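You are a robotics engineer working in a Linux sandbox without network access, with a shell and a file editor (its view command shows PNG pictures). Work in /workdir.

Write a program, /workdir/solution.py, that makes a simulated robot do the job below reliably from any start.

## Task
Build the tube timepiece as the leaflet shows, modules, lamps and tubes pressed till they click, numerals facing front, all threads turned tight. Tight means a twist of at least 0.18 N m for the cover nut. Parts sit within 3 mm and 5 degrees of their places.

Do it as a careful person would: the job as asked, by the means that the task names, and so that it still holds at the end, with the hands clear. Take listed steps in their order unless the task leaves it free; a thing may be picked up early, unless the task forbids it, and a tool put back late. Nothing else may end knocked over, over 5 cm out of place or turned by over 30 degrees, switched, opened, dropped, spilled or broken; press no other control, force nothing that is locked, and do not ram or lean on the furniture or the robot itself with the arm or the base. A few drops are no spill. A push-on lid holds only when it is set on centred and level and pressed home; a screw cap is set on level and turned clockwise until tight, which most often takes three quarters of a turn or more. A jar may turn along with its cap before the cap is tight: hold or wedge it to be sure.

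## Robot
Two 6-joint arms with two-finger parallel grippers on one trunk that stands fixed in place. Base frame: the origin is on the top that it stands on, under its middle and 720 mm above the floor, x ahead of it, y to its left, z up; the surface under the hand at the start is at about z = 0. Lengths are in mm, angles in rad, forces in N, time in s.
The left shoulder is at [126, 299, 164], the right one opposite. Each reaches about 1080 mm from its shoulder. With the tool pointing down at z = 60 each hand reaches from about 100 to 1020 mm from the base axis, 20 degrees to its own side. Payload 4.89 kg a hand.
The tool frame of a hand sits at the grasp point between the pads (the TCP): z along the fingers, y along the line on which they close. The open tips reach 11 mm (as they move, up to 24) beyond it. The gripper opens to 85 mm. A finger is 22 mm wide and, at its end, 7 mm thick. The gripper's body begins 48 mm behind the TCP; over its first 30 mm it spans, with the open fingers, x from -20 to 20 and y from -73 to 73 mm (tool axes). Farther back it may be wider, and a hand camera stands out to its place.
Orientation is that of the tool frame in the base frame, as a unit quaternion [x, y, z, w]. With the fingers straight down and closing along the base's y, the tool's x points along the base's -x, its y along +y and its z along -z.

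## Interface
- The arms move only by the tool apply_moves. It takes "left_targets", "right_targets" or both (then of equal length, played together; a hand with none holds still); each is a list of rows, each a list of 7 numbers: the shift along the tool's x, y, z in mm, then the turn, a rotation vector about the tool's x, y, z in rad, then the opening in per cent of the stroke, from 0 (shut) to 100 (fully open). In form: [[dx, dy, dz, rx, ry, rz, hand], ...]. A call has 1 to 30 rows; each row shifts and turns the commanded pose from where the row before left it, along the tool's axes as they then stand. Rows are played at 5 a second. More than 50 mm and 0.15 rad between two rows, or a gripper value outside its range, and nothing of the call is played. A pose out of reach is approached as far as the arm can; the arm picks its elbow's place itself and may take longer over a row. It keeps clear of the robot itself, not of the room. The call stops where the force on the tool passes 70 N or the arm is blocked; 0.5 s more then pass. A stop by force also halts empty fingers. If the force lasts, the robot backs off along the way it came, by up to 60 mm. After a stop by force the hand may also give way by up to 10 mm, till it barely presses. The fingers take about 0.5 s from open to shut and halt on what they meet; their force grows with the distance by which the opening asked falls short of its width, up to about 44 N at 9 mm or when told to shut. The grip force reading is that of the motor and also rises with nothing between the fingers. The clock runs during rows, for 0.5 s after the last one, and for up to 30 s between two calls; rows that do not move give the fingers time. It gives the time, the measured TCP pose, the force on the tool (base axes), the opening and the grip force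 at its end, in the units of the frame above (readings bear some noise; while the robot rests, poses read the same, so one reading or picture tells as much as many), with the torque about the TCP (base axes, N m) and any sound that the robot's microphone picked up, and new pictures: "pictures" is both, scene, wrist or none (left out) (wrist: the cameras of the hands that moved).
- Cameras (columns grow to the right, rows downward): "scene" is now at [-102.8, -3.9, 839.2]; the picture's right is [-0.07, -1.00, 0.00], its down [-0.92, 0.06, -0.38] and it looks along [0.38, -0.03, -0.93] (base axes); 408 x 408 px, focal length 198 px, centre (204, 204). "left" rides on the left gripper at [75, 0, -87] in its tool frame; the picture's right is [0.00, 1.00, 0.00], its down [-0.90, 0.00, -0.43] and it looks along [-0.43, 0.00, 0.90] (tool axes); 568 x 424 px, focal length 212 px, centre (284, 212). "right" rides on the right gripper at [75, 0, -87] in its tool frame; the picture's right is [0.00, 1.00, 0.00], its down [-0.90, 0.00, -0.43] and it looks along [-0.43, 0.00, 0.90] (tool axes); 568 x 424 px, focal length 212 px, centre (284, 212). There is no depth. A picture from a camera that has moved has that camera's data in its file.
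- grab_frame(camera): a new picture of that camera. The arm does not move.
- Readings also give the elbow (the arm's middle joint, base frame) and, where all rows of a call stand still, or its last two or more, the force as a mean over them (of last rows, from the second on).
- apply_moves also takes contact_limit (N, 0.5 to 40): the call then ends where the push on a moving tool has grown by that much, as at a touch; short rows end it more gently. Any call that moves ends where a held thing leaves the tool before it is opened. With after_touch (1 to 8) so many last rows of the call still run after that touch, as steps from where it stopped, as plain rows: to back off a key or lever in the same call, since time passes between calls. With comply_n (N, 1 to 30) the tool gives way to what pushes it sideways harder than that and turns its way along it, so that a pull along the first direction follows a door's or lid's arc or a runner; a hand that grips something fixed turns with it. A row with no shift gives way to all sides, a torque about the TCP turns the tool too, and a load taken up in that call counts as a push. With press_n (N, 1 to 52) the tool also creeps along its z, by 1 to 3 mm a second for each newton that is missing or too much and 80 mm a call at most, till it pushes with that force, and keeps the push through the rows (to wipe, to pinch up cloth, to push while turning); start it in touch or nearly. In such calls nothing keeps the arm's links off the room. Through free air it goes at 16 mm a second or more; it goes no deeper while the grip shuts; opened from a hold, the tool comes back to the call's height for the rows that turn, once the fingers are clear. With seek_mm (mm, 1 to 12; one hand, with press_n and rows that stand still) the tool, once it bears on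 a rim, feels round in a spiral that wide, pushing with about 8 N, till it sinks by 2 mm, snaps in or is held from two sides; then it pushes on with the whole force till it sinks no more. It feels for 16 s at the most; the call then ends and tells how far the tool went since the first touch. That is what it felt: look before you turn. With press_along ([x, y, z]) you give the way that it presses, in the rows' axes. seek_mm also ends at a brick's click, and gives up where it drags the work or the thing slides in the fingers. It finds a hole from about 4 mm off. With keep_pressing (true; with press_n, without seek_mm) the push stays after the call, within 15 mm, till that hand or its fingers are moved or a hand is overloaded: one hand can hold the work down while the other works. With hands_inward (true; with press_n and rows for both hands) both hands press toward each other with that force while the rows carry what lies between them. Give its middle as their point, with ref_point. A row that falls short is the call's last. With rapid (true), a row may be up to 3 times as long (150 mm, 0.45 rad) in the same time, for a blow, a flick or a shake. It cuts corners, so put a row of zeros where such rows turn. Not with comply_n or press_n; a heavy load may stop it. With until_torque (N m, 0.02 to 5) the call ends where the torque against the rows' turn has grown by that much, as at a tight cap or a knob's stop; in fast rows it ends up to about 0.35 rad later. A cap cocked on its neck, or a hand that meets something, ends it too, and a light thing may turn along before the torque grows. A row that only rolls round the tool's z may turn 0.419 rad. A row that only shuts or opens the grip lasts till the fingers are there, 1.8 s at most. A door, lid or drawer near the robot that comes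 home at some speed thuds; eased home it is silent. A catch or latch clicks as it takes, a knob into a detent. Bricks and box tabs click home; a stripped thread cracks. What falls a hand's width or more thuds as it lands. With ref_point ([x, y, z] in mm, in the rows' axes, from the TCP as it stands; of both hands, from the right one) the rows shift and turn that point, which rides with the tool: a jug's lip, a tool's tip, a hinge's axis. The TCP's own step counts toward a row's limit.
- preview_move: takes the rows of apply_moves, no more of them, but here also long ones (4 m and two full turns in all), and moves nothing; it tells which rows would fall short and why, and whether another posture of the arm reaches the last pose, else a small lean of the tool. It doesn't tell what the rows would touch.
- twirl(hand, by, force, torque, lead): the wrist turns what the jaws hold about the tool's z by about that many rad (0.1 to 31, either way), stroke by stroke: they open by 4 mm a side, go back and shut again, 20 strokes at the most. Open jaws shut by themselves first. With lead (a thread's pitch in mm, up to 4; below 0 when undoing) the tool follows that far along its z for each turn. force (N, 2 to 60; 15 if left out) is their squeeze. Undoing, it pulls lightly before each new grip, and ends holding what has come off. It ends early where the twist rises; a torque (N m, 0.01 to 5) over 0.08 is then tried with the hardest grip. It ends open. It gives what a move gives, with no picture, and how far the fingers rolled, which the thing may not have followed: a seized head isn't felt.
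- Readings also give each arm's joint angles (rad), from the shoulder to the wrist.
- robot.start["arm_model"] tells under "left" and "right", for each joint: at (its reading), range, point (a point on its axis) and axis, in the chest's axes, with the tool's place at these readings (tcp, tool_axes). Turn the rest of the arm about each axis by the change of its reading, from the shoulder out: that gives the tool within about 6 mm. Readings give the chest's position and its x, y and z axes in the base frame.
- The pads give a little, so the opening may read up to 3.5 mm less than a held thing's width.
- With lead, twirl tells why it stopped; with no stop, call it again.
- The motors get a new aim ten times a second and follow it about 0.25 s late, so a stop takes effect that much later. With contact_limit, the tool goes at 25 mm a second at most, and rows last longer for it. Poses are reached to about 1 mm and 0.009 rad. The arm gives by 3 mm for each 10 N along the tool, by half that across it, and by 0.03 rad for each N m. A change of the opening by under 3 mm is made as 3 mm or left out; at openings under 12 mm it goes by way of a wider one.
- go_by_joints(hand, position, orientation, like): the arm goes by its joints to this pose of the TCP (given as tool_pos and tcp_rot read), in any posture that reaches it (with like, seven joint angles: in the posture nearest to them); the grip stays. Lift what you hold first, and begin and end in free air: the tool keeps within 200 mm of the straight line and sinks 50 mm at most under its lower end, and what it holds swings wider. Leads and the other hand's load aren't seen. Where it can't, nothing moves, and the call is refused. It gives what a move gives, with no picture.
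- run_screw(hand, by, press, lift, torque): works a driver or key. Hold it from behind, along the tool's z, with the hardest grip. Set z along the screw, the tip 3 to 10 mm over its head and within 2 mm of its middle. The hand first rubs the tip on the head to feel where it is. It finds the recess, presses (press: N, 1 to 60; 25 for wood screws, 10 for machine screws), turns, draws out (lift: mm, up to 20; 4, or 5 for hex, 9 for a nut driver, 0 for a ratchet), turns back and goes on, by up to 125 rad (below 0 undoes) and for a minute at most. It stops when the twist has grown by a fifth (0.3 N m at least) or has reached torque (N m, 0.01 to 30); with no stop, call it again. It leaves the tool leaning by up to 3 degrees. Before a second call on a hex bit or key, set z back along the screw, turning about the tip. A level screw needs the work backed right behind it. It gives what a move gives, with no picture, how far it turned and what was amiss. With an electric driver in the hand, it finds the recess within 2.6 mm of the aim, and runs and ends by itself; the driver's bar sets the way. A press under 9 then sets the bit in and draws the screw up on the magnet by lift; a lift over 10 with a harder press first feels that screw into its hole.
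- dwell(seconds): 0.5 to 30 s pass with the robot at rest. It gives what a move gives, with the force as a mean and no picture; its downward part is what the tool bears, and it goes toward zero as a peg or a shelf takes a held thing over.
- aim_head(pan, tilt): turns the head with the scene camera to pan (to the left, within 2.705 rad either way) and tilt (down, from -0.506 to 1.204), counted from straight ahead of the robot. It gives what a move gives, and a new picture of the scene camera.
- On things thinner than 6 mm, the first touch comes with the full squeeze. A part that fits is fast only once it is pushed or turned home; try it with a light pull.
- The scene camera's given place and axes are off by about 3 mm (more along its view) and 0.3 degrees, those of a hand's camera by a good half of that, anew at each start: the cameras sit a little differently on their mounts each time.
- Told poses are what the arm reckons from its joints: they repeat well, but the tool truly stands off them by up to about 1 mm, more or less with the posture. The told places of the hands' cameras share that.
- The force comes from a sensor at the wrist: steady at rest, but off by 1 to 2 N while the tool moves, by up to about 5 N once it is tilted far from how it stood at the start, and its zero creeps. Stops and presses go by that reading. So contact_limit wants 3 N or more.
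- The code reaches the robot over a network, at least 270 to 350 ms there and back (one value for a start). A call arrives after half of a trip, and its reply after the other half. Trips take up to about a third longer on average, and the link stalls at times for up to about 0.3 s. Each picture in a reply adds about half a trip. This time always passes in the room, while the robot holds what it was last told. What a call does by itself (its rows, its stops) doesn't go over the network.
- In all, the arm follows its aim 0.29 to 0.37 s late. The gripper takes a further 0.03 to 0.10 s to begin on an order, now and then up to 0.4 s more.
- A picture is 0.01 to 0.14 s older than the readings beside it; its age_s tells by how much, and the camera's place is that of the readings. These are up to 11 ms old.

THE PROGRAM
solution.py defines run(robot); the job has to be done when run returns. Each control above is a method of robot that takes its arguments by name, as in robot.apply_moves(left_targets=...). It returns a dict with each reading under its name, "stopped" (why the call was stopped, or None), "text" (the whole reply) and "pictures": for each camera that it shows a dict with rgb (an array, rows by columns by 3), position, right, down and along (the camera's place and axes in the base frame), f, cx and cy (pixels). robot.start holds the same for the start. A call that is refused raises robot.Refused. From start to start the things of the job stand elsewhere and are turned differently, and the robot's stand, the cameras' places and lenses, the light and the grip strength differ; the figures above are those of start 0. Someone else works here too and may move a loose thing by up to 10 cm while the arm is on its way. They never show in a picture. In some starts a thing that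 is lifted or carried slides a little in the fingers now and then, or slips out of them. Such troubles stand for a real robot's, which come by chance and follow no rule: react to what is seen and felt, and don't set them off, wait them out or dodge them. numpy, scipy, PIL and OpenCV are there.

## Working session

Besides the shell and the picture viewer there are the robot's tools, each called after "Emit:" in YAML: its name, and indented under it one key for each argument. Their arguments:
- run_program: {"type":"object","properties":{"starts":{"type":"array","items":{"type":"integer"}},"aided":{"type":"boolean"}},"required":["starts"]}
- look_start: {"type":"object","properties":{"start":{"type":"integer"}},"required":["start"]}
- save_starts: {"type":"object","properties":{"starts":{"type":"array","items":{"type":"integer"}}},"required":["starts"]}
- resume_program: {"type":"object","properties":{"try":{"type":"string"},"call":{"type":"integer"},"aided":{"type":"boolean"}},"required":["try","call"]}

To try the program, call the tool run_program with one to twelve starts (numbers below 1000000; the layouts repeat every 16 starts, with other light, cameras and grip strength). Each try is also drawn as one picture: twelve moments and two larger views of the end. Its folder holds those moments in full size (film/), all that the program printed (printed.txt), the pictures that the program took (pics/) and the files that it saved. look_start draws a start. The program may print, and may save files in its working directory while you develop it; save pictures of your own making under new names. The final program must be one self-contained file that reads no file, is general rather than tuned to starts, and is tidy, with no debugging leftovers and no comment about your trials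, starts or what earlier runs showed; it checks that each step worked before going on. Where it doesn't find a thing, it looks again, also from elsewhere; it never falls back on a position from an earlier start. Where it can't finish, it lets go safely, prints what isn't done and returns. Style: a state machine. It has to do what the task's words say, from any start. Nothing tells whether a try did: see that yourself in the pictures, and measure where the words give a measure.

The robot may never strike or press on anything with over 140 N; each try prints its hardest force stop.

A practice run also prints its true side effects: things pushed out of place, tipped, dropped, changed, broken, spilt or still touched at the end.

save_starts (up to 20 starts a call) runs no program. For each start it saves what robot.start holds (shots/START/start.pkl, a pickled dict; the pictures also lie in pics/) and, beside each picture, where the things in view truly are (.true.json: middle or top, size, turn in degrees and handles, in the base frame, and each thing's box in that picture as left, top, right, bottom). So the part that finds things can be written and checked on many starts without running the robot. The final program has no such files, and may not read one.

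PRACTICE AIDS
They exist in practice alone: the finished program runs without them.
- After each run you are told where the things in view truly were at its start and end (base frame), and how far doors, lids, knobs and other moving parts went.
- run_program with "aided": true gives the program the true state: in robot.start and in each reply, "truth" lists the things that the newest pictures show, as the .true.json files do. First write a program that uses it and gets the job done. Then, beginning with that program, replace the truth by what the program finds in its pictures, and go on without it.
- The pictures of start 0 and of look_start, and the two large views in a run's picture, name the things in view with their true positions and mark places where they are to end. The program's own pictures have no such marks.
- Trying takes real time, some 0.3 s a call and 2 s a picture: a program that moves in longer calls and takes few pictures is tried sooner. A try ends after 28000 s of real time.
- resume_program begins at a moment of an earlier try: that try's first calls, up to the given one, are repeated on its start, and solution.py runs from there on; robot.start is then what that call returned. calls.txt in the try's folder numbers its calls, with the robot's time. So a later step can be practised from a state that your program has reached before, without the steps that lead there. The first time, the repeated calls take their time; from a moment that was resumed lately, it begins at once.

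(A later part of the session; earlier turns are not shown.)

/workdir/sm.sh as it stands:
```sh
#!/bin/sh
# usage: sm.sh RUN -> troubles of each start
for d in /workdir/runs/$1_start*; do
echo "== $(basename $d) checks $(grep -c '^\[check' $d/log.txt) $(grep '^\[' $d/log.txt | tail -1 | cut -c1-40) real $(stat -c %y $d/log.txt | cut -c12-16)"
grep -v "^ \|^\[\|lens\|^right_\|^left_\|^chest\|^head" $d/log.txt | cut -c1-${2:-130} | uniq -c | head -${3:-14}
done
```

Emit:
run_program:
  starts: [183,187,175,181,170,1,2,4,6,9,13,14]
  aided: true

```text
start 183: the program ran to its end; ended at 1540 s after 779 calls; force stops 0; side effects: none; picture: runs/071_start183/film.png
truly, at the start (base frame, mm): clock plinth middle [201.0, 44.0, 26.0], turned -40.0 degrees; cover spacer middle [308.0, -205.0, 6.0], turned 135.0 degrees; cover spacer middle [367.0, -415.0, 6.0], turned 85.0 degrees; clock cover middle [398.0, 58.0, 14.0], turned -90.0 degrees; supply module middle [387.0, -346.0, 17.0], turned -83.0 degrees; controller module middle [379.0, -277.0, 16.0], turned -83.0 degrees; timekeeper module middle [371.0, -199.0, 16.0], turned -83.0 degrees; digit tube middle [342.0, 384.0, 39.0], turned -98.0 degrees; digit tube middle [394.0, 377.0, 39.0], turned -63.0 degrees; digit tube middle [335.0, 334.0, 39.0], turned -118.0 degrees; digit tube middle [387.0, 327.0, 39.0], turned -88.0 degrees; digit tube middle [328.0, 285.0, 39.0], turned -138.0 degrees; digit tube middle [380.0, 278.0, 39.0], turned -83.0 degrees; dot lamp middle [321.0, 235.0, 29.0], turned -98.0 degrees; dot lamp middle [373.0, 228.0, 29.0], turned -98.0 degrees; leaflet middle [541.0, 395.0, 133.0], turned 90.0 degrees
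truly, at the end (base frame, mm): clock plinth middle [203.0, 46.0, 26.0], turned -43.0 degrees; clock cover middle [190.0, 32.0, 42.0], turned 137.0 degrees; supply module middle [163.0, 115.0, 39.0], turned -43.0 degrees; controller module middle [219.0, 64.0, 38.0], turned -43.0 degrees; timekeeper module middle [270.0, 17.0, 38.0], turned -41.0 degrees; cover nut middle [278.0, -49.0, 51.0], turned 19.0 degrees; cover nut middle [101.0, 113.0, 51.0], turned 17.0 degrees; digit tube middle [144.0, 74.0, 62.0], turned -41.0 degrees; digit tube middle [180.0, 41.0, 62.0], turned -43.0 degrees; digit tube middle [255.0, -27.0, 62.0], turned -43.0 degrees; digit tube middle [199.0, 23.0, 62.0], turned -42.0 degrees; digit tube middle [125.0, 92.0, 62.0], turned -43.0 degrees; digit tube middle [235.0, -10.0, 62.0], turned -41.0 degrees; dot lamp middle [217.0, 7.0, 52.0], turned 98.0 degrees; dot lamp middle [162.0, 57.0, 52.0], turned -23.0 degrees

start 187: the program ran to its end; ended at 1934 s after 989 calls; force stops 0; side effects: none; picture: runs/071_start187/film.png
truly, at the start (base frame, mm): clock plinth middle [191.0, 155.0, 26.0], turned 77.0 degrees; cover spacer middle [339.0, -219.0, 6.0], turned 66.0 degrees; clock cover middle [352.0, -6.0, 14.0], turned -112.0 degrees; supply module middle [407.0, -372.0, 17.0], turned -89.0 degrees; controller module middle [407.0, -302.0, 16.0], turned -89.0 degrees; timekeeper module middle [406.0, -224.0, 16.0], turned -89.0 degrees; cover nut middle [311.0, -327.0, 8.0], turned 86.0 degrees; digit tube middle [310.0, 405.0, 39.0], turned -84.0 degrees; digit tube middle [361.0, 410.0, 39.0], turned -49.0 degrees; digit tube middle [315.0, 355.0, 39.0], turned -104.0 degrees; digit tube middle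 [367.0, 361.0, 39.0], turned -74.0 degrees; digit tube middle [321.0, 305.0, 39.0], turned -124.0 degrees; digit tube middle [373.0, 311.0, 39.0], turned -69.0 degrees; dot lamp middle [327.0, 256.0, 29.0], turned -84.0 degrees; dot lamp middle [326.0, 161.0, 6.0], turned -133.0 degrees; leaflet middle [539.0, -50.0, 133.0], turned -90.0 degrees
truly, at the end (base frame, mm): clock plinth middle [192.0, 154.0, 26.0], turned 76.0 degrees; clock cover middle [210.0, 149.0, 42.0], turned 76.0 degrees; supply module middle [150.0, 87.0, 39.0], turned 76.0 degrees; controller module middle [168.0, 160.0, 38.0], turned 76.0 degrees; timekeeper module middle [186.0, 228.0, 38.0], turned 77.0 degrees; cover nut middle [181.0, 33.0, 51.0], turned 15.0 degrees; cover nut middle [239.0, 266.0, 51.0], turned 119.0 degrees; digit tube middle [188.0, 64.0, 62.0], turned 75.0 degrees; digit tube middle [207.0, 137.0, 62.0], turned 78.0 degrees; digit tube middle [231.0, 235.0, 62.0], turned 76.0 degrees; digit tube middle [213.0, 162.0, 62.0], turned 77.0 degrees; digit tube middle [195.0, 89.0, 62.0], turned 78.0 degrees; digit tube middle [225.0, 209.0, 62.0], turned 77.0 degrees; dot lamp middle [201.0, 113.0, 52.0], turned 113.0 degrees; dot lamp middle [219.0, 186.0, 52.0], turned -144.0 degrees
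harness knock 4 {'pop': 1}
harness knock 4 {'pop': 2, 'snap': 4}
harness knock 8 {'pop': 2, 'snap': 5}

start 175: the program ran to its end; ended at 1753 s after 890 calls; force stops 0; side effects: none; picture: runs/071_start175/film.png
truly, at the start (base frame, mm): clock plinth middle [186.0, -70.0, 26.0], turned -74.0 degrees; clock cover middle [336.0, 17.0, 14.0], turned -80.0 degrees; supply module middle [350.0, -469.0, 10.0], turned -90.0 degrees; controller module middle [331.0, -317.0, 16.0], turned -98.0 degrees; timekeeper module middle [341.0, -240.0, 16.0], turned -98.0 degrees; cover nut middle [143.0, -272.0, 8.0], turned -164.0 degrees; digit tube middle [282.0, 349.0, 39.0], turned -85.0 degrees; digit tube middle [232.0, 263.0, 39.0], turned -105.0 degrees; leaflet middle [508.0, -99.0, 133.0], turned -91.0 degrees; leaflet middle [491.0, 345.0, 133.0], turned 90.0 degrees; hood nut middle [675.0, 114.0, 125.0], turned 90.0 degrees; hood nut middle [675.0, 246.0, 125.0], turned 90.0 degrees; cover rest middle [336.0, 17.0, 6.0], turned -80.0 degrees; yellow scrap tray middle [675.0, 420.0, 13.0], turned 90.0 degrees; inlet hood middle [675.0, 180.0, 127.0], turned 90.0 degrees; fleece cassette middle [675.0, 180.0, 100.0], turned 90.0 degrees
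truly, at the end (base frame, mm): clock plinth middle [186.0, -71.0, 26.0], turned -73.0 degrees; clock cover middle [168.0, -76.0, 42.0], turned -73.0 degrees; supply module middle [187.0, 8.0, 39.0], turned -74.0 degrees; controller module middle [209.0, -64.0, 38.0], turned -73.0 degrees; timekeeper module middle [229.0, -131.0, 38.0], turned -74.0 degrees; cover nut middle [202.0, -191.0, 51.0], turned -101.0 degrees; cover nut middle [133.0, 39.0, 51.0], turned 22.0 degrees; digit tube middle [185.0, -136.0, 62.0], turned -74.0 degrees; digit tube middle [171.0, -89.0, 62.0], turned -73.0 degrees; digit tube middle [149.0, -17.0, 62.0], turned -73.0 degrees; digit tube middle [193.0, -161.0, 62.0], turned -73.0 degrees; dot lamp middle [157.0, -40.0, 52.0], turned -73.0 degrees; dot lamp middle [178.0, -112.0, 52.0], turned 48.0 degrees
harness knock 4 {'snap': 7, 'pop': 1}
harness knock 4 {'snap': 11, 'pop': 3}
harness knock 4 {'snap': 13, 'pop': 4}

start 181: the program ran to its end; ended at 1779 s after 871 calls; force stops 0; side effects: none; picture: runs/071_start181/film.png
truly, at the start (base frame, mm): clock plinth middle [130.0, -135.0, 26.0], turned 7.0 degrees; clock cover middle [402.0, 20.0, 14.0], turned -90.0 degrees; supply module middle [335.0, -345.0, 17.0], turned -114.0 degrees; controller module middle [364.0, -281.0, 16.0], turned -114.0 degrees; timekeeper module middle [396.0, -210.0, 16.0], turned -114.0 degrees; digit tube middle [308.0, 302.0, 39.0], turned -63.0 degrees; digit tube middle [300.0, 253.0, 39.0], turned -88.0 degrees; digit tube middle [293.0, 203.0, 39.0], turned -83.0 degrees; dot lamp middle [286.0, 154.0, 29.0], turned -98.0 degrees; leaflet middle [551.0, -46.0, 133.0], turned -87.0 degrees; leaflet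 middle [541.0, 395.0, 133.0], turned 90.0 degrees; hood nut middle [725.0, 296.0, 125.0], turned 90.0 degrees; inlet hood middle [725.0, 230.0, 127.0], turned 90.0 degrees; fleece cassette middle [725.0, 230.0, 100.0], turned 90.0 degrees; hood nut middle [725.0, 164.0, 125.0], turned 90.0 degrees; new cassette middle [725.0, 230.0, 80.0], turned 90.0 degrees
truly, at the end (base frame, mm): clock plinth middle [128.0, -135.0, 26.0], turned 6.0 degrees; clock cover middle [131.0, -154.0, 42.0], turned -173.0 degrees; supply module middle [51.0, -119.0, 39.0], turned 6.0 degrees; controller module middle [126.0, -111.0, 38.0], turned 7.0 degrees; timekeeper module middle [195.0, -103.0, 38.0], turned 7.0 degrees; digit tube middle [69.0, -161.0, 62.0], turned 7.0 degrees; digit tube middle [192.0, -147.0, 62.0], turned 8.0 degrees; digit tube middle [218.0, -144.0, 62.0], turned 5.0 degrees; digit tube middle [143.0, -152.0, 62.0], turned 8.0 degrees; digit tube middle [43.0, -163.0, 62.0], turned 9.0 degrees; digit tube middle [117.0, -155.0, 62.0], turned 6.0 degrees; dot lamp middle [168.0, -150.0, 52.0], turned 141.0 degrees; dot lamp middle [93.0, -158.0, 52.0], turned 26.0 degrees
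harness knock 4 {'snap': 8, 'pop': 1}
harness knock 4 {'snap': 10, 'pop': 2}
harness knock 4 {'snap': 12, 'pop': 3}

start 170: the program ran to its end; ended at 1819 s after 858 calls; force stops 0; side effects: none; picture: runs/071_start170/film.png
truly, at the start (base frame, mm): clock plinth middle [174.0, 244.0, 26.0], turned 7.0 degrees; cover spacer middle [246.0, 517.0, 6.0], turned 153.0 degrees; clock cover middle [331.0, 553.0, 14.0], turned -83.0 degrees; supply module middle [355.0, 112.0, 17.0], turned -90.0 degrees; controller module middle [355.0, 182.0, 16.0], turned -90.0 degrees; timekeeper module middle [355.0, 260.0, 16.0], turned -90.0 degrees; cover nut middle [179.0, 445.0, 8.0], turned 152.0 degrees; digit tube middle [201.0, 836.0, 39.0], turned -115.0 degrees; digit tube middle [248.0, 814.0, 39.0], turned -80.0 degrees; digit tube middle [179.0, 791.0, 39.0], turned -135.0 degrees; digit tube middle [226.0, 769.0, 39.0], turned -105.0 degrees; digit tube middle [158.0, 746.0, 39.0], turned -155.0 degrees; digit tube middle [205.0, 724.0, 39.0], turned -100.0 degrees; dot lamp middle [184.0, 679.0, 29.0], turned -115.0 degrees; leaflet middle [491.0, 845.0, 133.0], turned 90.0 degrees; leaflet middle [491.0, -40.0, 133.0], turned 90.0 degrees
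truly, at the end (base frame, mm): clock plinth middle [174.0, 243.0, 26.0], turned 7.0 degrees; clock cover middle [177.0, 224.0, 42.0], turned -172.0 degrees; supply module middle [97.0, 257.0, 39.0], turned 8.0 degrees; controller module middle [172.0, 267.0, 38.0], turned 7.0 degrees; timekeeper module middle [241.0, 276.0, 38.0], turned 7.0 degrees; cover nut middle [58.0, 209.0, 51.0], turned 123.0 degrees; digit tube middle [190.0, 226.0, 62.0], turned 8.0 degrees; digit tube middle [90.0, 213.0, 62.0], turned 7.0 degrees; digit tube middle [115.0, 217.0, 62.0], turned 6.0 degrees; digit tube middle [164.0, 223.0, 62.0], turned 9.0 degrees; dot lamp middle [214.0, 229.0, 52.0], turned 159.0 degrees; dot lamp middle [140.0, 220.0, 52.0], turned 73.0 degrees

start 1: the program ran to its end; ended at 1732 s after 875 calls; force stops 0; side effects: none; picture: runs/071_start1/film.png
truly, at the start (base frame, mm): clock plinth middle [186.0, -1.0, 26.0], turned 123.0 degrees; clock cover middle [402.0, -30.0, 14.0], turned -90.0 degrees; controller module middle [332.0, -283.0, 16.0], turned -88.0 degrees; timekeeper module middle [329.0, -205.0, 16.0], turned -88.0 degrees; digit tube middle [287.0, 326.0, 39.0], turned -70.0 degrees; digit tube middle [336.0, 344.0, 39.0], turned -35.0 degrees; digit tube middle [305.0, 279.0, 39.0], turned -90.0 degrees; digit tube middle [353.0, 297.0, 39.0], turned -60.0 degrees; digit tube middle [322.0, 232.0, 39.0], turned -110.0 degrees; digit tube middle [370.0, 250.0, 39.0], turned -55.0 degrees; dot lamp middle [339.0, 185.0, 29.0], turned -70.0 degrees; dot lamp middle [388.0, 203.0, 29.0], turned -70.0 degrees; leaflet middle [555.0, -100.0, 133.0], turned -88.0 degrees; leaflet middle [541.0, 345.0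, 133.0], turned 90.0 degrees; yellow scrap tray middle [725.0, 420.0, 13.0], turned 90.0 degrees; cover rest middle [402.0, -30.0, 6.0], turned -90.0 degrees
truly, at the end (base frame, mm): clock plinth middle [185.0, 2.0, 26.0], turned 123.0 degrees; clock cover middle [201.0, 12.0, 42.0], turned 123.0 degrees; supply module middle [206.0, -74.0, 39.0], turned 123.0 degrees; controller module middle [165.0, -11.0, 38.0], turned 124.0 degrees; timekeeper module middle [127.0, 47.0, 38.0], turned 124.0 degrees; cover nut middle [266.0, -88.0, 51.0], turned -123.0 degrees; cover nut middle [135.0, 113.0, 51.0], turned -144.0 degrees; digit tube middle [153.0, 86.0, 62.0], turned 126.0 degrees; digit tube middle [208.0, 1.0, 62.0], turned 124.0 degrees; digit tube middle [249.0, -62.0, 62.0], turned 124.0 degrees; digit tube middle [194.0, 23.0, 62.0], turned 123.0 degrees; digit tube middle [235.0, -40.0, 62.0], turned 124.0 degrees; digit tube middle [167.0, 64.0, 62.0], turned 124.0 degrees; dot lamp middle [221.0, -19.0, 52.0], turned 171.0 degrees; dot lamp middle [180.0, 44.0, 52.0], turned -68.0 degrees
harness knock 4 {'snap': 6, 'pop': 1}
harness knock 4 {'snap': 9, 'pop': 2}
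harness knock 4 {'snap': 12, 'pop': 3}

start 2: the program ran to its end; ended at 1668 s after 793 calls; force stops 0; side effects: none; picture: runs/071_start2/film.png
truly, at the start (base frame, mm): clock plinth middle [166.0, 194.0, 26.0], turned -34.0 degrees; cover spacer middle [197.0, -188.0, 6.0], turned -64.0 degrees; cover spacer middle [275.0, 38.0, 6.0], turned 17.0 degrees; clock cover middle [369.0, 299.0, 14.0], turned -98.0 degrees; supply module middle [371.0, -239.0, 10.0], turned -2.0 degrees; controller module middle [385.0, -62.0, 16.0], turned -96.0 degrees; timekeeper module middle [393.0, 16.0, 16.0], turned -96.0 degrees; cover nut middle [265.0, -6.0, 8.0], turned 139.0 degrees; cover nut middle [338.0, 91.0, 8.0], turned 15.0 degrees; digit tube middle [241.0, 574.0, 39.0], turned -90.0 degrees; digit tube middle [293.0, 574.0, 39.0], turned -55.0 degrees; digit tube middle [241.0, 524.0, 39.0], turned -110.0 degrees; digit tube middle [293.0, 524.0, 39.0], turned -80.0 degrees; digit tube middle [241.0, 474.0, 39.0], turned -130.0 degrees; digit tube middle [293.0, 474.0, 39.0], turned -75.0 degrees; dot lamp middle [241.0, 424.0, 29.0], turned -90.0 degrees
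truly, at the end (base frame, mm): clock plinth middle [167.0, 194.0, 26.0], turned -34.0 degrees; clock cover middle [156.0, 179.0, 42.0], turned -34.0 degrees; supply module middle [118.0, 256.0, 39.0], turned -34.0 degrees; controller module middle [180.0, 214.0, 38.0], turned -33.0 degrees; timekeeper module middle [238.0, 175.0, 38.0], turned -33.0 degrees; digit tube middle [105.0, 213.0, 62.0], turned -33.0 degrees

start 4: the program ran to its end; ended at 1844 s after 929 calls; force stops 0; side effects: none; picture: runs/071_start4/film.png
truly, at the start (base frame, mm): clock plinth middle [184.0, 4.0, 26.0], turned 60.0 degrees; clock cover middle [386.0, 38.0, 14.0], turned -96.0 degrees; supply module middle [404.0, -346.0, 17.0], turned -90.0 degrees; controller module middle [404.0, -276.0, 16.0], turned -90.0 degrees; timekeeper module middle [404.0, -198.0, 16.0], turned -90.0 degrees; cover nut middle [334.0, -294.0, 8.0], turned -115.0 degrees; digit tube middle [310.0, 377.0, 39.0], turned -112.0 degrees; digit tube middle [358.0, 358.0, 39.0], turned -77.0 degrees; digit tube middle [292.0, 331.0, 39.0], turned -132.0 degrees; digit tube middle [340.0, 312.0, 39.0], turned -102.0 degrees; digit tube middle [273.0, 284.0, 39.0], turned -152.0 degrees; digit tube middle [322.0, 265.0, 39.0], turned -97.0 degrees; dot lamp middle [255.0, 238.0, 29.0], turned -112.0 degrees; dot lamp middle [308.0, 186.0, 6.0], turned -100.0 degrees; leaflet middle [554.0, -49.0, 133.0], turned -94.0 degrees; leaflet middle [541.0, 395.0, 133.0], turned 90.0 degrees
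truly, at the end (base frame, mm): clock plinth middle [183.0, 3.0, 26.0], turned 59.0 degrees; clock cover middle [200.0, -7.0, 42.0], turned 59.0 degrees; supply module middle [124.0, -48.0, 39.0], turned 59.0 degrees; controller module middle [163.0, 16.0, 38.0], turned 59.0 degrees; timekeeper module middle [199.0, 76.0, 38.0], turned 59.0 degrees; cover nut middle [137.0, -109.0, 51.0], turned -128.0 degrees; cover nut middle [262.0, 96.0, 51.0], turned -48.0 degrees; digit tube middle [232.0, 46.0, 62.0], turned 60.0 degrees; digit tube middle [206.0, 4.0, 62.0], turned 60.0 degrees; digit tube middle [245.0, 68.0, 62.0], turned 59.0 degrees; digit tube middle [193.0, -18.0, 62.0], turned 59.0 degrees; digit tube middle [154.0, -82.0, 62.0], turned 62.0 degrees; digit tube middle [168.0, -60.0, 62.0], turned 59.0 degrees; dot lamp middle [219.0, 25.0, 52.0], turned -170.0 degrees; dot lamp middle [180.0, -39.0, 52.0], turned -10.0 degrees
harness knock 6 {'pop': 1}
harness knock 5 {'pop': 2, 'snap': 3}
harness knock 4 {'pop': 3, 'snap': 5}

start 6: the program ran to its end; ended at 1575 s after 836 calls; force stops 0; side effects: none; picture: runs/071_start6/film.png
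truly, at the start (base frame, mm): clock plinth middle [178.0, 46.0, 26.0], turned -105.0 degrees; cover spacer middle [278.0, -310.0, 6.0], turned 114.0 degrees; clock cover middle [330.0, 38.0, 14.0], turned -95.0 degrees; supply module middle [354.0, -325.0, 17.0], turned -93.0 degrees; controller module middle [357.0, -255.0, 16.0], turned -93.0 degrees; timekeeper module middle [360.0, -177.0, 16.0], turned -93.0 degrees; cover nut middle [272.0, -222.0, 8.0], turned -80.0 degrees; digit tube middle [223.0, 408.0, 39.0], turned -90.0 degrees; digit tube middle [275.0, 408.0, 39.0], turned -55.0 degrees; digit tube middle [223.0, 358.0, 39.0], turned -110.0 degrees; digit tube middle [275.0, 358.0, 39.0], turned -80.0 degrees; digit tube middle [223.0, 308.0, 39.0], turned -130.0 degrees; digit tube middle [275.0, 308.0, 39.0], turned -75.0 degrees; dot lamp middle [275.0, 258.0, 29.0], turned -90.0 degrees; leaflet middle [494.0, -43.0, 133.0], turned -90.0 degrees; hood nut middle [675.0, 164.0, 125.0], turned 90.0 degrees
truly, at the end (base frame, mm): clock plinth middle [178.0, 45.0, 26.0], turned -105.0 degrees; cover spacer middle [191.0, 165.0, 34.0], turned 133.0 degrees; clock cover middle [159.0, 50.0, 42.0], turned 75.0 degrees; supply module middle [221.0, 112.0, 39.0], turned -105.0 degrees; controller module middle [201.0, 39.0, 38.0], turned -106.0 degrees; timekeeper module middle [183.0, -29.0, 38.0], turned -104.0 degrees; cover nut middle [128.0, -66.0, 51.0], turned -96.0 degrees; cover nut middle [191.0, 166.0, 51.0], turned 2.0 degrees; digit tube middle [183.0, 135.0, 62.0], turned -105.0 degrees; digit tube middle [163.0, 63.0, 62.0], turned -104.0 degrees; digit tube middle [137.0, -35.0, 62.0], turned -105.0 degrees; digit tube middle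 [156.0, 38.0, 62.0], turned -104.0 degrees; digit tube middle [176.0, 110.0, 62.0], turned -104.0 degrees; digit tube middle [144.0, -10.0, 62.0], turned -104.0 degrees; dot lamp middle [170.0, 86.0, 52.0], turned -75.0 degrees; dot lamp middle [150.0, 14.0, 52.0], turned 75.0 degrees

start 9: the program ran to its end; ended at 1792 s after 868 calls; force stops 0; side effects: none; picture: runs/071_start9/film.png
truly, at the start (base frame, mm): clock plinth middle [171.0, -100.0, 26.0], turned 63.0 degrees; clock cover middle [402.0, 20.0, 14.0], turned -90.0 degrees; supply module middle [405.0, -338.0, 17.0], turned -90.0 degrees; controller module middle [405.0, -268.0, 16.0], turned -90.0 degrees; timekeeper module middle [405.0, -190.0, 16.0], turned -90.0 degrees; cover nut middle [349.0, -331.0, 8.0], turned -14.0 degrees; cover nut middle [331.0, -206.0, 8.0], turned -64.0 degrees; digit tube middle [316.0, 226.0, 39.0], turned -58.0 degrees; dot lamp middle [331.0, 178.0, 29.0], turned -73.0 degrees; leaflet middle [541.0, 395.0, 133.0], turned 90.0 degrees; hood nut middle [725.0, 296.0, 125.0], turned 90.0 degrees; leaflet middle [539.0, -50.0, 133.0], turned -90.0 degrees; inlet hood middle [725.0, 230.0, 127.0], turned 90.0 degrees; fleece cassette middle [725.0, 230.0, 100.0], turned 90.0 degrees; new cassette middle [725.0, 230.0, 80.0], turned 90.0 degrees; hood nut middle [725.0, 164.0, 125.0], turned 90.0 degrees
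truly, at the end (base frame, mm): clock plinth middle [170.0, -99.0, 26.0], turned 63.0 degrees; clock cover middle [187.0, -108.0, 42.0], turned 63.0 degrees; supply module middle [114.0, -155.0, 39.0], turned 63.0 degrees; controller module middle [149.0, -88.0, 38.0], turned 63.0 degrees; timekeeper module middle [180.0, -26.0, 38.0], turned 61.0 degrees; cover nut middle [132.0, -215.0, 51.0], turned -28.0 degrees; cover nut middle [242.0, -1.0, 51.0], turned 15.0 degrees; digit tube middle [227.0, -30.0, 62.0], turned 63.0 degrees; digit tube middle [215.0, -53.0, 62.0], turned 65.0 degrees; digit tube middle [147.0, -186.0, 62.0], turned 64.0 degrees; digit tube middle [181.0, -120.0, 62.0], turned 64.0 degrees; digit tube middle [158.0, -163.0, 62.0], turned 63.0 degrees; digit tube middle [193.0, -96.0, 62.0], turned 63.0 degrees; dot lamp middle [204.0, -75.0, 52.0], turned -130.0 degrees; dot lamp middle [170.0, -141.0, 52.0], turned 108.0 degrees

start 13: the program ran to its end; ended at 3803 s after 2017 calls; force stops 0; side effects: none; picture: runs/071_start13/film.png
truly, at the start (base frame, mm): clock plinth middle [215.0, 108.0, 26.0], turned 76.0 degrees; clock cover middle [367.0, 43.0, 14.0], turned -87.0 degrees; supply module middle [322.0, -306.0, 17.0], turned -98.0 degrees; controller module middle [332.0, -237.0, 16.0], turned -98.0 degrees; timekeeper module middle [343.0, -160.0, 16.0], turned -98.0 degrees; digit tube middle [334.0, 367.0, 39.0], turned -86.0 degrees; digit tube middle [386.0, 371.0, 39.0], turned -51.0 degrees; digit tube middle [338.0, 317.0, 39.0], turned -106.0 degrees; digit tube middle [389.0, 321.0, 39.0], turned -76.0 degrees; digit tube middle [341.0, 267.0, 39.0], turned -126.0 degrees; digit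 tube middle [393.0, 271.0, 39.0], turned -71.0 degrees; dot lamp middle [344.0, 218.0, 29.0], turned -86.0 degrees; dot lamp middle [396.0, 221.0, 29.0], turned -86.0 degrees; leaflet middle [550.0, -50.0, 133.0], turned -87.0 degrees; cover rest middle [367.0, 43.0, 6.0], turned -87.0 degrees; leaflet middle [541.0, 395.0, 133.0], turned 90.0 degrees
truly, at the end (base frame, mm): clock plinth middle [222.0, 124.0, 26.0], turned 77.0 degrees; clock cover middle [240.0, 120.0, 42.0], turned -103.0 degrees; supply module middle [182.0, 56.0, 39.0], turned 77.0 degrees; controller module middle [198.0, 130.0, 38.0], turned 78.0 degrees; timekeeper module middle [213.0, 198.0, 38.0], turned 78.0 degrees; cover nut middle [214.0, 3.0, 51.0], turned 82.0 degrees; cover nut middle [266.0, 237.0, 51.0], turned -101.0 degrees; digit tube middle [336.0, 366.0, 39.0], turned -86.0 degrees; digit tube middle [221.0, 34.0, 62.0], turned 80.0 degrees; digit tube middle [220.0, -113.0, 9.0], turned -87.0 degrees; digit tube middle [259.0, 206.0, 62.0], turned 79.0 degrees; digit tube middle [227.0, 59.0, 62.0], turned 78.0 degrees; dot lamp middle [248.0, 157.0, 52.0], turned -128.0 degrees; dot lamp middle [232.0, 83.0, 52.0], turned 112.0 degrees

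start 14: the program ran to its end; ended at 1541 s after 807 calls; force stops 0; side effects: none; picture: runs/071_start14/film.png
truly, at the start (base frame, mm): clock plinth middle [195.0, 20.0, 26.0], turned -49.0 degrees; cover spacer middle [297.0, -150.0, 6.0], turned 85.0 degrees; cover spacer middle [279.0, -225.0, 6.0], turned -149.0 degrees; clock cover middle [375.0, 70.0, 14.0], turned -85.0 degrees; supply module middle [336.0, -449.0, 10.0], turned -116.0 degrees; controller module middle [405.0, -268.0, 16.0], turned -90.0 degrees; timekeeper module middle [385.0, -93.0, 9.0], turned -175.0 degrees; cover nut middle [344.0, -203.0, 8.0], turned -36.0 degrees; digit tube middle [284.0, 413.0, 39.0], turned -90.0 degrees; digit tube middle [336.0, 413.0, 39.0], turned -55.0 degrees; digit tube middle [284.0, 363.0, 39.0], turned -110.0 degrees; digit tube middle [336.0, 363.0, 39.0], turned -80.0 degrees; digit tube middle [284.0, 313.0, 39.0], turned -130.0 degrees; digit tube middle [336.0, 313.0, 39.0], turned -75.0 degrees; dot lamp middle [284.0, 263.0, 29.0], turned -90.0 degrees; dot lamp middle [336.0, 263.0, 29.0], turned -90.0 degrees
truly, at the end (base frame, mm): clock plinth middle [194.0, 23.0, 26.0], turned -51.0 degrees; cover spacer middle [104.0, 105.0, 34.0], turned -93.0 degrees; clock cover middle [180.0, 11.0, 42.0], turned -51.0 degrees; supply module middle [166.0, 97.0, 39.0], turned -51.0 degrees; controller module middle [213.0, 39.0, 38.0], turned -50.0 degrees; timekeeper module middle [257.0, -16.0, 38.0], turned -51.0 degrees; cover nut middle [255.0, -82.0, 51.0], turned -56.0 degrees; cover nut middle [104.0, 105.0, 51.0], turned -70.0 degrees; digit tube middle [141.0, 60.0, 62.0], turned -51.0 degrees;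 digit tube middle [219.0, -37.0, 62.0], turned -49.0 degrees; digit tube middle [235.0, -57.0, 62.0], turned -49.0 degrees; digit tube middle [188.0, 1.0, 62.0], turned -51.0 degrees; digit tube middle [124.0, 80.0, 62.0], turned -45.0 degrees; digit tube middle [172.0, 22.0, 62.0], turned -49.0 degrees; dot lamp middle [156.0, 41.0, 52.0], turned -31.0 degrees; dot lamp middle [203.0, -18.0, 52.0], turned 99.0 degrees
harness knock 5 {'snap': 8, 'pop': 1}
harness knock 4 {'snap': 11, 'pop': 2}
harness knock 4 {'snap': 13, 'pop': 3}
```

```bash
cd /workdir && ./sm.sh 071 130 8 | tail -80
```

```text
== 071_start1 checks 16 [stand_up] t 1732.1 call 875 cpu 0.3  real 18:49
      1 HARNESS knock 4 Counter({'snap': 6, 'pop': 1})
      1 HARNESS knock 4 Counter({'snap': 9, 'pop': 2})
      1 HARNESS knock 4 Counter({'snap': 12, 'pop': 3})
      1 FINAL [(3, 62.0), (1, 62.0), (1, 62.0), (0, 62.0), (1, 62.0), (1, 62.0)]
== 071_start13 checks 13 [stand_up] t 3802.4 call 2017 cpu 0.2  real 19:32
      2 the tube is no longer where it was
      4 align: the tube does not go in
      1 take: the fingers did not close on the tube
      2 the tube is no longer where it was
      4 align: the tube does not go in
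      4 plan_anew: no place for the tube
      1 FINAL [(-163, 39.0), (-139, 9.0), (3, 62.0), (-164, 9.0), (2, 62.0), (1, 62.0)]
      1 Not done: tube, tube, tube
== 071_start14 checks 16 [stand_up] t 1540.5 call 807 cpu 0.6  real 18:46
      1 HARNESS knock 5 Counter({'snap': 8, 'pop': 1})
      1 HARNESS knock 4 Counter({'snap': 11, 'pop': 2})
      1 HARNESS knock 4 Counter({'snap': 13, 'pop': 3})
      1 FINAL [(0, 62.0), (2, 62.0), (2, 62.0), (0, 62.0), (6, 62.0), (2, 62.0)]
== 071_start170 checks 16 [stand_up] t 1818.4 call 858 cpu 0.5  real 18:50
      1 bring: the left arm stopped short: stopped in row 8 (left hand): the held thing left the tool; the commanded pose is now the measu
      1 FINAL [(1, 62.0), (0, 62.0), (2, 62.0), (-1, 62.0), (2, 62.0), (2, 62.0)]
== 071_start175 checks 16 [stand_up] t 1752.9 call 890 cpu 0.4  real 18:50
      1 HARNESS knock 4 Counter({'snap': 7, 'pop': 1})
      1 HARNESS knock 4 Counter({'snap': 11, 'pop': 3})
      1 HARNESS knock 4 Counter({'snap': 13, 'pop': 4})
      1 FINAL [(0, 62.0), (-1, 62.0), (2, 62.0), (0, 62.0), (0, 62.0), (0, 62.0)]
== 071_start181 checks 16 [stand_up] t 1778.7 call 871 cpu 0.6  real 18:50
      1 HARNESS knock 4 Counter({'snap': 8, 'pop': 1})
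      1 HARNESS knock 4 Counter({'snap': 10, 'pop': 2})
      1 HARNESS knock 4 Counter({'snap': 12, 'pop': 3})
      1 FINAL [(1, 62.0), (2, 62.0), (-1, 62.0), (2, 62.0), (3, 62.0), (0, 62.0)]
== 071_start183 checks 16 [stand_up] t 1539.9 call 779 cpu 0.3  real 18:47
      1 FINAL [(2, 62.0), (0, 62.0), (0, 62.0), (1, 62.0), (0, 62.0), (2, 62.0)]
== 071_start187 checks 16 [stand_up] t 1933.3 call 989 cpu 0.3  real 18:53
      1 HARNESS knock 4 Counter({'pop': 1})
      1 HARNESS knock 4 Counter({'snap': 4, 'pop': 2})
      1 HARNESS knock 8 Counter({'snap': 5, 'pop': 2})
      1 FINAL [(-1, 62.0), (2, 62.0), (0, 62.0), (1, 62.0), (2, 62.0), (1, 62.0)]
== 071_start2 checks 16 [stand_up] t 1667.7 call 793 cpu 1.1  real 18:48
      1 FINAL [(1, 62.0), (1, 62.0), (2, 62.0), (0, 62.0), (-1, 62.0), (1, 62.0)]
== 071_start4 checks 16 [stand_up] t 1843.5 call 929 cpu 0.6  real 18:51
      1 HARNESS knock 6 Counter({'pop': 1})
      1 HARNESS knock 5 Counter({'snap': 3, 'pop': 2})
      1 HARNESS knock 4 Counter({'snap': 5, 'pop': 3})
      1 FINAL [(1, 62.0), (1, 62.0), (0, 62.0), (0, 62.0), (3, 62.0), (0, 62.0)]
== 071_start6 checks 16 [stand_up] t 1574.6 call 836 cpu 0.6  real 18:46
      1 FINAL [(0, 62.0), (1, 62.0), (0, 62.0), (1, 62.0), (1, 62.0), (1, 62.0)]
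== 071_start9 checks 16 [stand_up] t 1791.6 call 868 cpu 0.4  real 18:49
      1 bring: the right arm stopped short: stopped in row 4 (right hand): the held thing left the tool; the commanded pose is now the mea
      1 FINAL [(0, 62.0), (2, 62.0), (1, 62.0), (1, 62.0), (0, 62.0), (0, 62.0)]
```

```bash
cd /workdir && wc -l src/*.py && wc -l runs/071_start13/log.txt && cut -c1-170 runs/071_start13/printed.txt | tail -30
```

```text
    77 src/a_head.py
    85 src/b_arm.py
   221 src/c_space.py
   162 src/d_body.py
   274 src/e_see.py
   186 src/f_kit.py
   263 src/g_find.py
   205 src/h_grasp.py
   137 src/i_chart.py
   188 src/j_cell.py
   781 src/k_build.py
  2579 total
1598 runs/071_start13/log.txt
```

```bash
cd /workdir && ls runs/071_start13 | head -20; grep -n -v "^ *$" runs/071_start13/log.txt | grep -n -i -E "tube|check" | cut -c1-170 | head -80
```

```text
calls.txt
film
film.png
log.txt
pics
printed.txt
raw.pkl
s000.pkl
s001.pkl
s002.pkl
s003.pkl
s004.pkl
s005.pkl
s006.pkl
s007.pkl
s008.pkl
s009.pkl
s010.pkl
s011.pkl
s012.pkl
44:44:[survey] t 136.6 call 63 cpu 26.2 plinth [215. 108.   0.] y76 t0 m0.70; tube hol [366. 293.   0.] y93 t0 m0.67; tube [396. 219.   7.] y93 t0 m0.00; tube [344. 216. 
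71:71:[check] t 216.8 call 98 cpu 0.0 
97:97:[check] t 281.6 call 134 cpu 0.0 
122:122:[check] t 342.6 call 169 cpu 0.0 
148:148:      check 0.89 z -0.2
149:149:[check] t 437.6 call 213 cpu 0.9 
175:175:      check 0.68 z 1.2
176:176:[check] t 543.1 call 258 cpu 0.9 
181:181:the tube is no longer where it was
182:182:the tube is no longer where it was
203:203:      check 0.64 z -0.7
204:204:[check] t 618.9 call 295 cpu 0.9 
252:252:      check 0.66 z 0.3
253:253:[check] t 843.8 call 390 cpu 1.7 
300:300:      check 0.76 z 0.5
301:301:[check] t 1049.6 call 479 cpu 0.7 
334:334:[check] t 1135.7 call 522 cpu 0.0 
364:364:[check] t 1202.6 call 560 cpu 0.0 
365:365:[locate] t 1202.6 call 560 cpu 0.0 tube [339.13 316.31   7.  ] y93 t0 m0.00
374:374:[read_tube] t 1238.1 call 577 cpu 1.9 tube [337.3  317.66   7.  ] y-105 t0 m0.00
381:381:      TRUE digit tube off(tool) [-0.1 -0.1 -0.3] dyaw -1 tilt 0/0
385:385:      TRUE digit tube off(tool) [-0.1 -0.4 -0.1] dyaw -1 tilt 1/1
390:390:      TRUE digit tube off(tool) [-1.  -0.5 -0.1] dyaw -1 tilt 0/0
400:400:[check] t 1300.6 call 610 cpu 0.0 
401:401:[locate] t 1300.6 call 610 cpu 0.0 tube [341.76 266.38   7.  ] y93 t0 m0.00
410:410:[read_tube] t 1368.5 call 634 cpu 3.6 tube [340.77 267.47   7.  ] y-126 t0 m0.00
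417:417:      TRUE digit tube off(tool) [-1.  -0.6  0.6] dyaw -0 tilt 1/1
421:421:      TRUE digit tube off(tool) [-1.  -0.5  0.6] dyaw -0 tilt 0/0
426:426:      TRUE digit tube off(tool) [-0.8 -0.4  0.5] dyaw -0 tilt 0/0
436:436:[check] t 1429.7 call 667 cpu 0.0 
437:437:[locate] t 1429.7 call 667 cpu 0.0 tube [391.05 319.05   7.  ] y93 t0 m0.00
444:444:[read_tube] t 1463.3 call 681 cpu 2.2 tube [389.44 320.24   7.  ] y156 t0 m0.00
451:451:      TRUE digit tube off(tool) [-0.   0.   0.5] dyaw 127 tilt 0/0
455:455:      TRUE digit tube off(tool) [-0.1  0.2 -0. ] dyaw 127 tilt 0/1
460:460:      TRUE digit tube off(tool) [-0.1  0.2 -0. ] dyaw 127 tilt 0/1
466:466:      TRUE digit tube off(tool) [ 0.2 -0.   2.6] dyaw 127 tilt 1/1
471:471:      TRUE digit tube off(tool) [-0.1 -0.   2.6] dyaw 127 tilt 1/0
476:476:      TRUE digit tube off(tool) [-0.1 -0.   2.6] dyaw 127 tilt 1/0
482:482:      TRUE digit tube off(tool) [-0.3  0.   3.3] dyaw 126 tilt 1/0
488:488:      TRUE digit tube off(tool) [-0.1 -0.2  2.4] dyaw 126 tilt 1/0
494:494:      TRUE digit tube off(tool) [-0.3  0.5  3.3] dyaw 124 tilt 2/0
498:498:      TRUE digit tube off(tool) [-0.9  0.3  0.3] dyaw 124 tilt 2/0
504:504:      TRUE digit tube off(tool) [-0.2  0.1  2.2] dyaw 124 tilt 2/0
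509:509:      TRUE digit tube off(tool) [-0.6  0.3  2.1] dyaw 124 tilt 2/0
517:517:      TRUE digit tube off(tool) [-0.2 -0.1  0.2] dyaw 124 tilt 2/1
522:522:      TRUE digit tube off(tool) [-0.3  0.2  1. ] dyaw 124 tilt 1/0
527:527:      TRUE digit tube off(tool) [-0.3  0.2  1. ] dyaw 124 tilt 1/0
533:533:      TRUE digit tube off(tool) [0.1 0.2 2.5] dyaw 124 tilt 0/0
538:538:      TRUE digit tube off(tool) [-0.6  0.   2.3] dyaw 124 tilt 1/1
544:544:      TRUE digit tube off(tool) [ 0.1 -0.1  2.6] dyaw 123 tilt 1/1
548:548:      TRUE digit tube off(tool) [-1.4 -0.3  2.2] dyaw 122 tilt 1/0
554:554:      TRUE digit tube off(tool) [-1.2 -0.4  2.4] dyaw 122 tilt 0/0
560:560:      TRUE digit tube off(tool) [-1.5  0.2  2.9] dyaw 122 tilt 1/1
565:565:      TRUE digit tube off(tool) [-1.3  0.3  2.9] dyaw 122 tilt 1/0
571:571:      TRUE digit tube off(tool) [-1.9 -0.2  2.5] dyaw 122 tilt 0/0
577:577:      TRUE digit tube off(tool) [-1.3 -0.4  2.6] dyaw 121 tilt 0/0
581:581:      TRUE digit tube off(tool) [-0.1 -0.2  0.3] dyaw 121 tilt 0/0
585:585:      TRUE digit tube off(tool) [-0.6 -0.  -0.3] dyaw 121 tilt 0/0
591:591:      TRUE digit tube off(tool) [0.  0.8 2.6] dyaw 121 tilt 1/1
596:596:      TRUE digit tube off(tool) [0.1 0.4 2.5] dyaw 121 tilt 0/0
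602:602:      TRUE digit tube off(tool) [-0.3  0.1  1. ] dyaw 121 tilt 0/0
610:610:      TRUE digit tube off(tool) [-0.4  0.6  0.5] dyaw 122 tilt 1/1
615:615:      TRUE digit tube off(tool) [0.5 0.4 0.6] dyaw 122 tilt 0/0
621:621:      TRUE digit tube off(tool) [-0.1 -0.4  1.5] dyaw 121 tilt 1/0
624:624:align: the tube does not go in
627:627:      TRUE digit tube off(tool) [-0.7  0.1  1. ] dyaw 121 tilt 1/1
631:631:      TRUE digit tube off(tool) [-0.2 -0.2  1.3] dyaw 121 tilt 1/0
634:634:align: the tube does not go in
637:637:      TRUE digit tube off(tool) [-0.8 -0.1  0.8] dyaw 121 tilt 1/1
642:642:      TRUE digit tube off(tool) [-0.4 -0.4  1.2] dyaw 121 tilt 1/0
646:646:      TRUE digit tube off(tool) [-0.2 -0.4  0.9] dyaw 121 tilt 1/0
651:651:      TRUE digit tube off(tool) [-0.  -0.5  1.3] dyaw 121 tilt 1/0
655:655:      TRUE digit tube off(tool) [-0.  -0.5  1.1] dyaw 121 tilt 1/0
659:659:      TRUE digit tube off(tool) [-0.7  0.   0.9] dyaw 121 tilt 1/1
663:663:      TRUE digit tube off(tool) [-0.2  0.2  1.2] dyaw 121 tilt 1/1
667:667:      TRUE digit tube off(tool) [-0.1  0.2  0.7] dyaw 121 tilt 1/1
672:672:      TRUE digit tube off(tool) [0.2 0.  0.8] dyaw 120 tilt 1/1
676:676:      TRUE digit tube off(tool) [-0.1  0.4  0.9] dyaw 120 tilt 1/1
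680:680:      TRUE digit tube off(tool) [0.1 0.2 1.3] dyaw 120 tilt 1/1
685:685:      TRUE digit tube off(tool) [-0.3 -0.2  1. ] dyaw 120 tilt 0/0
```

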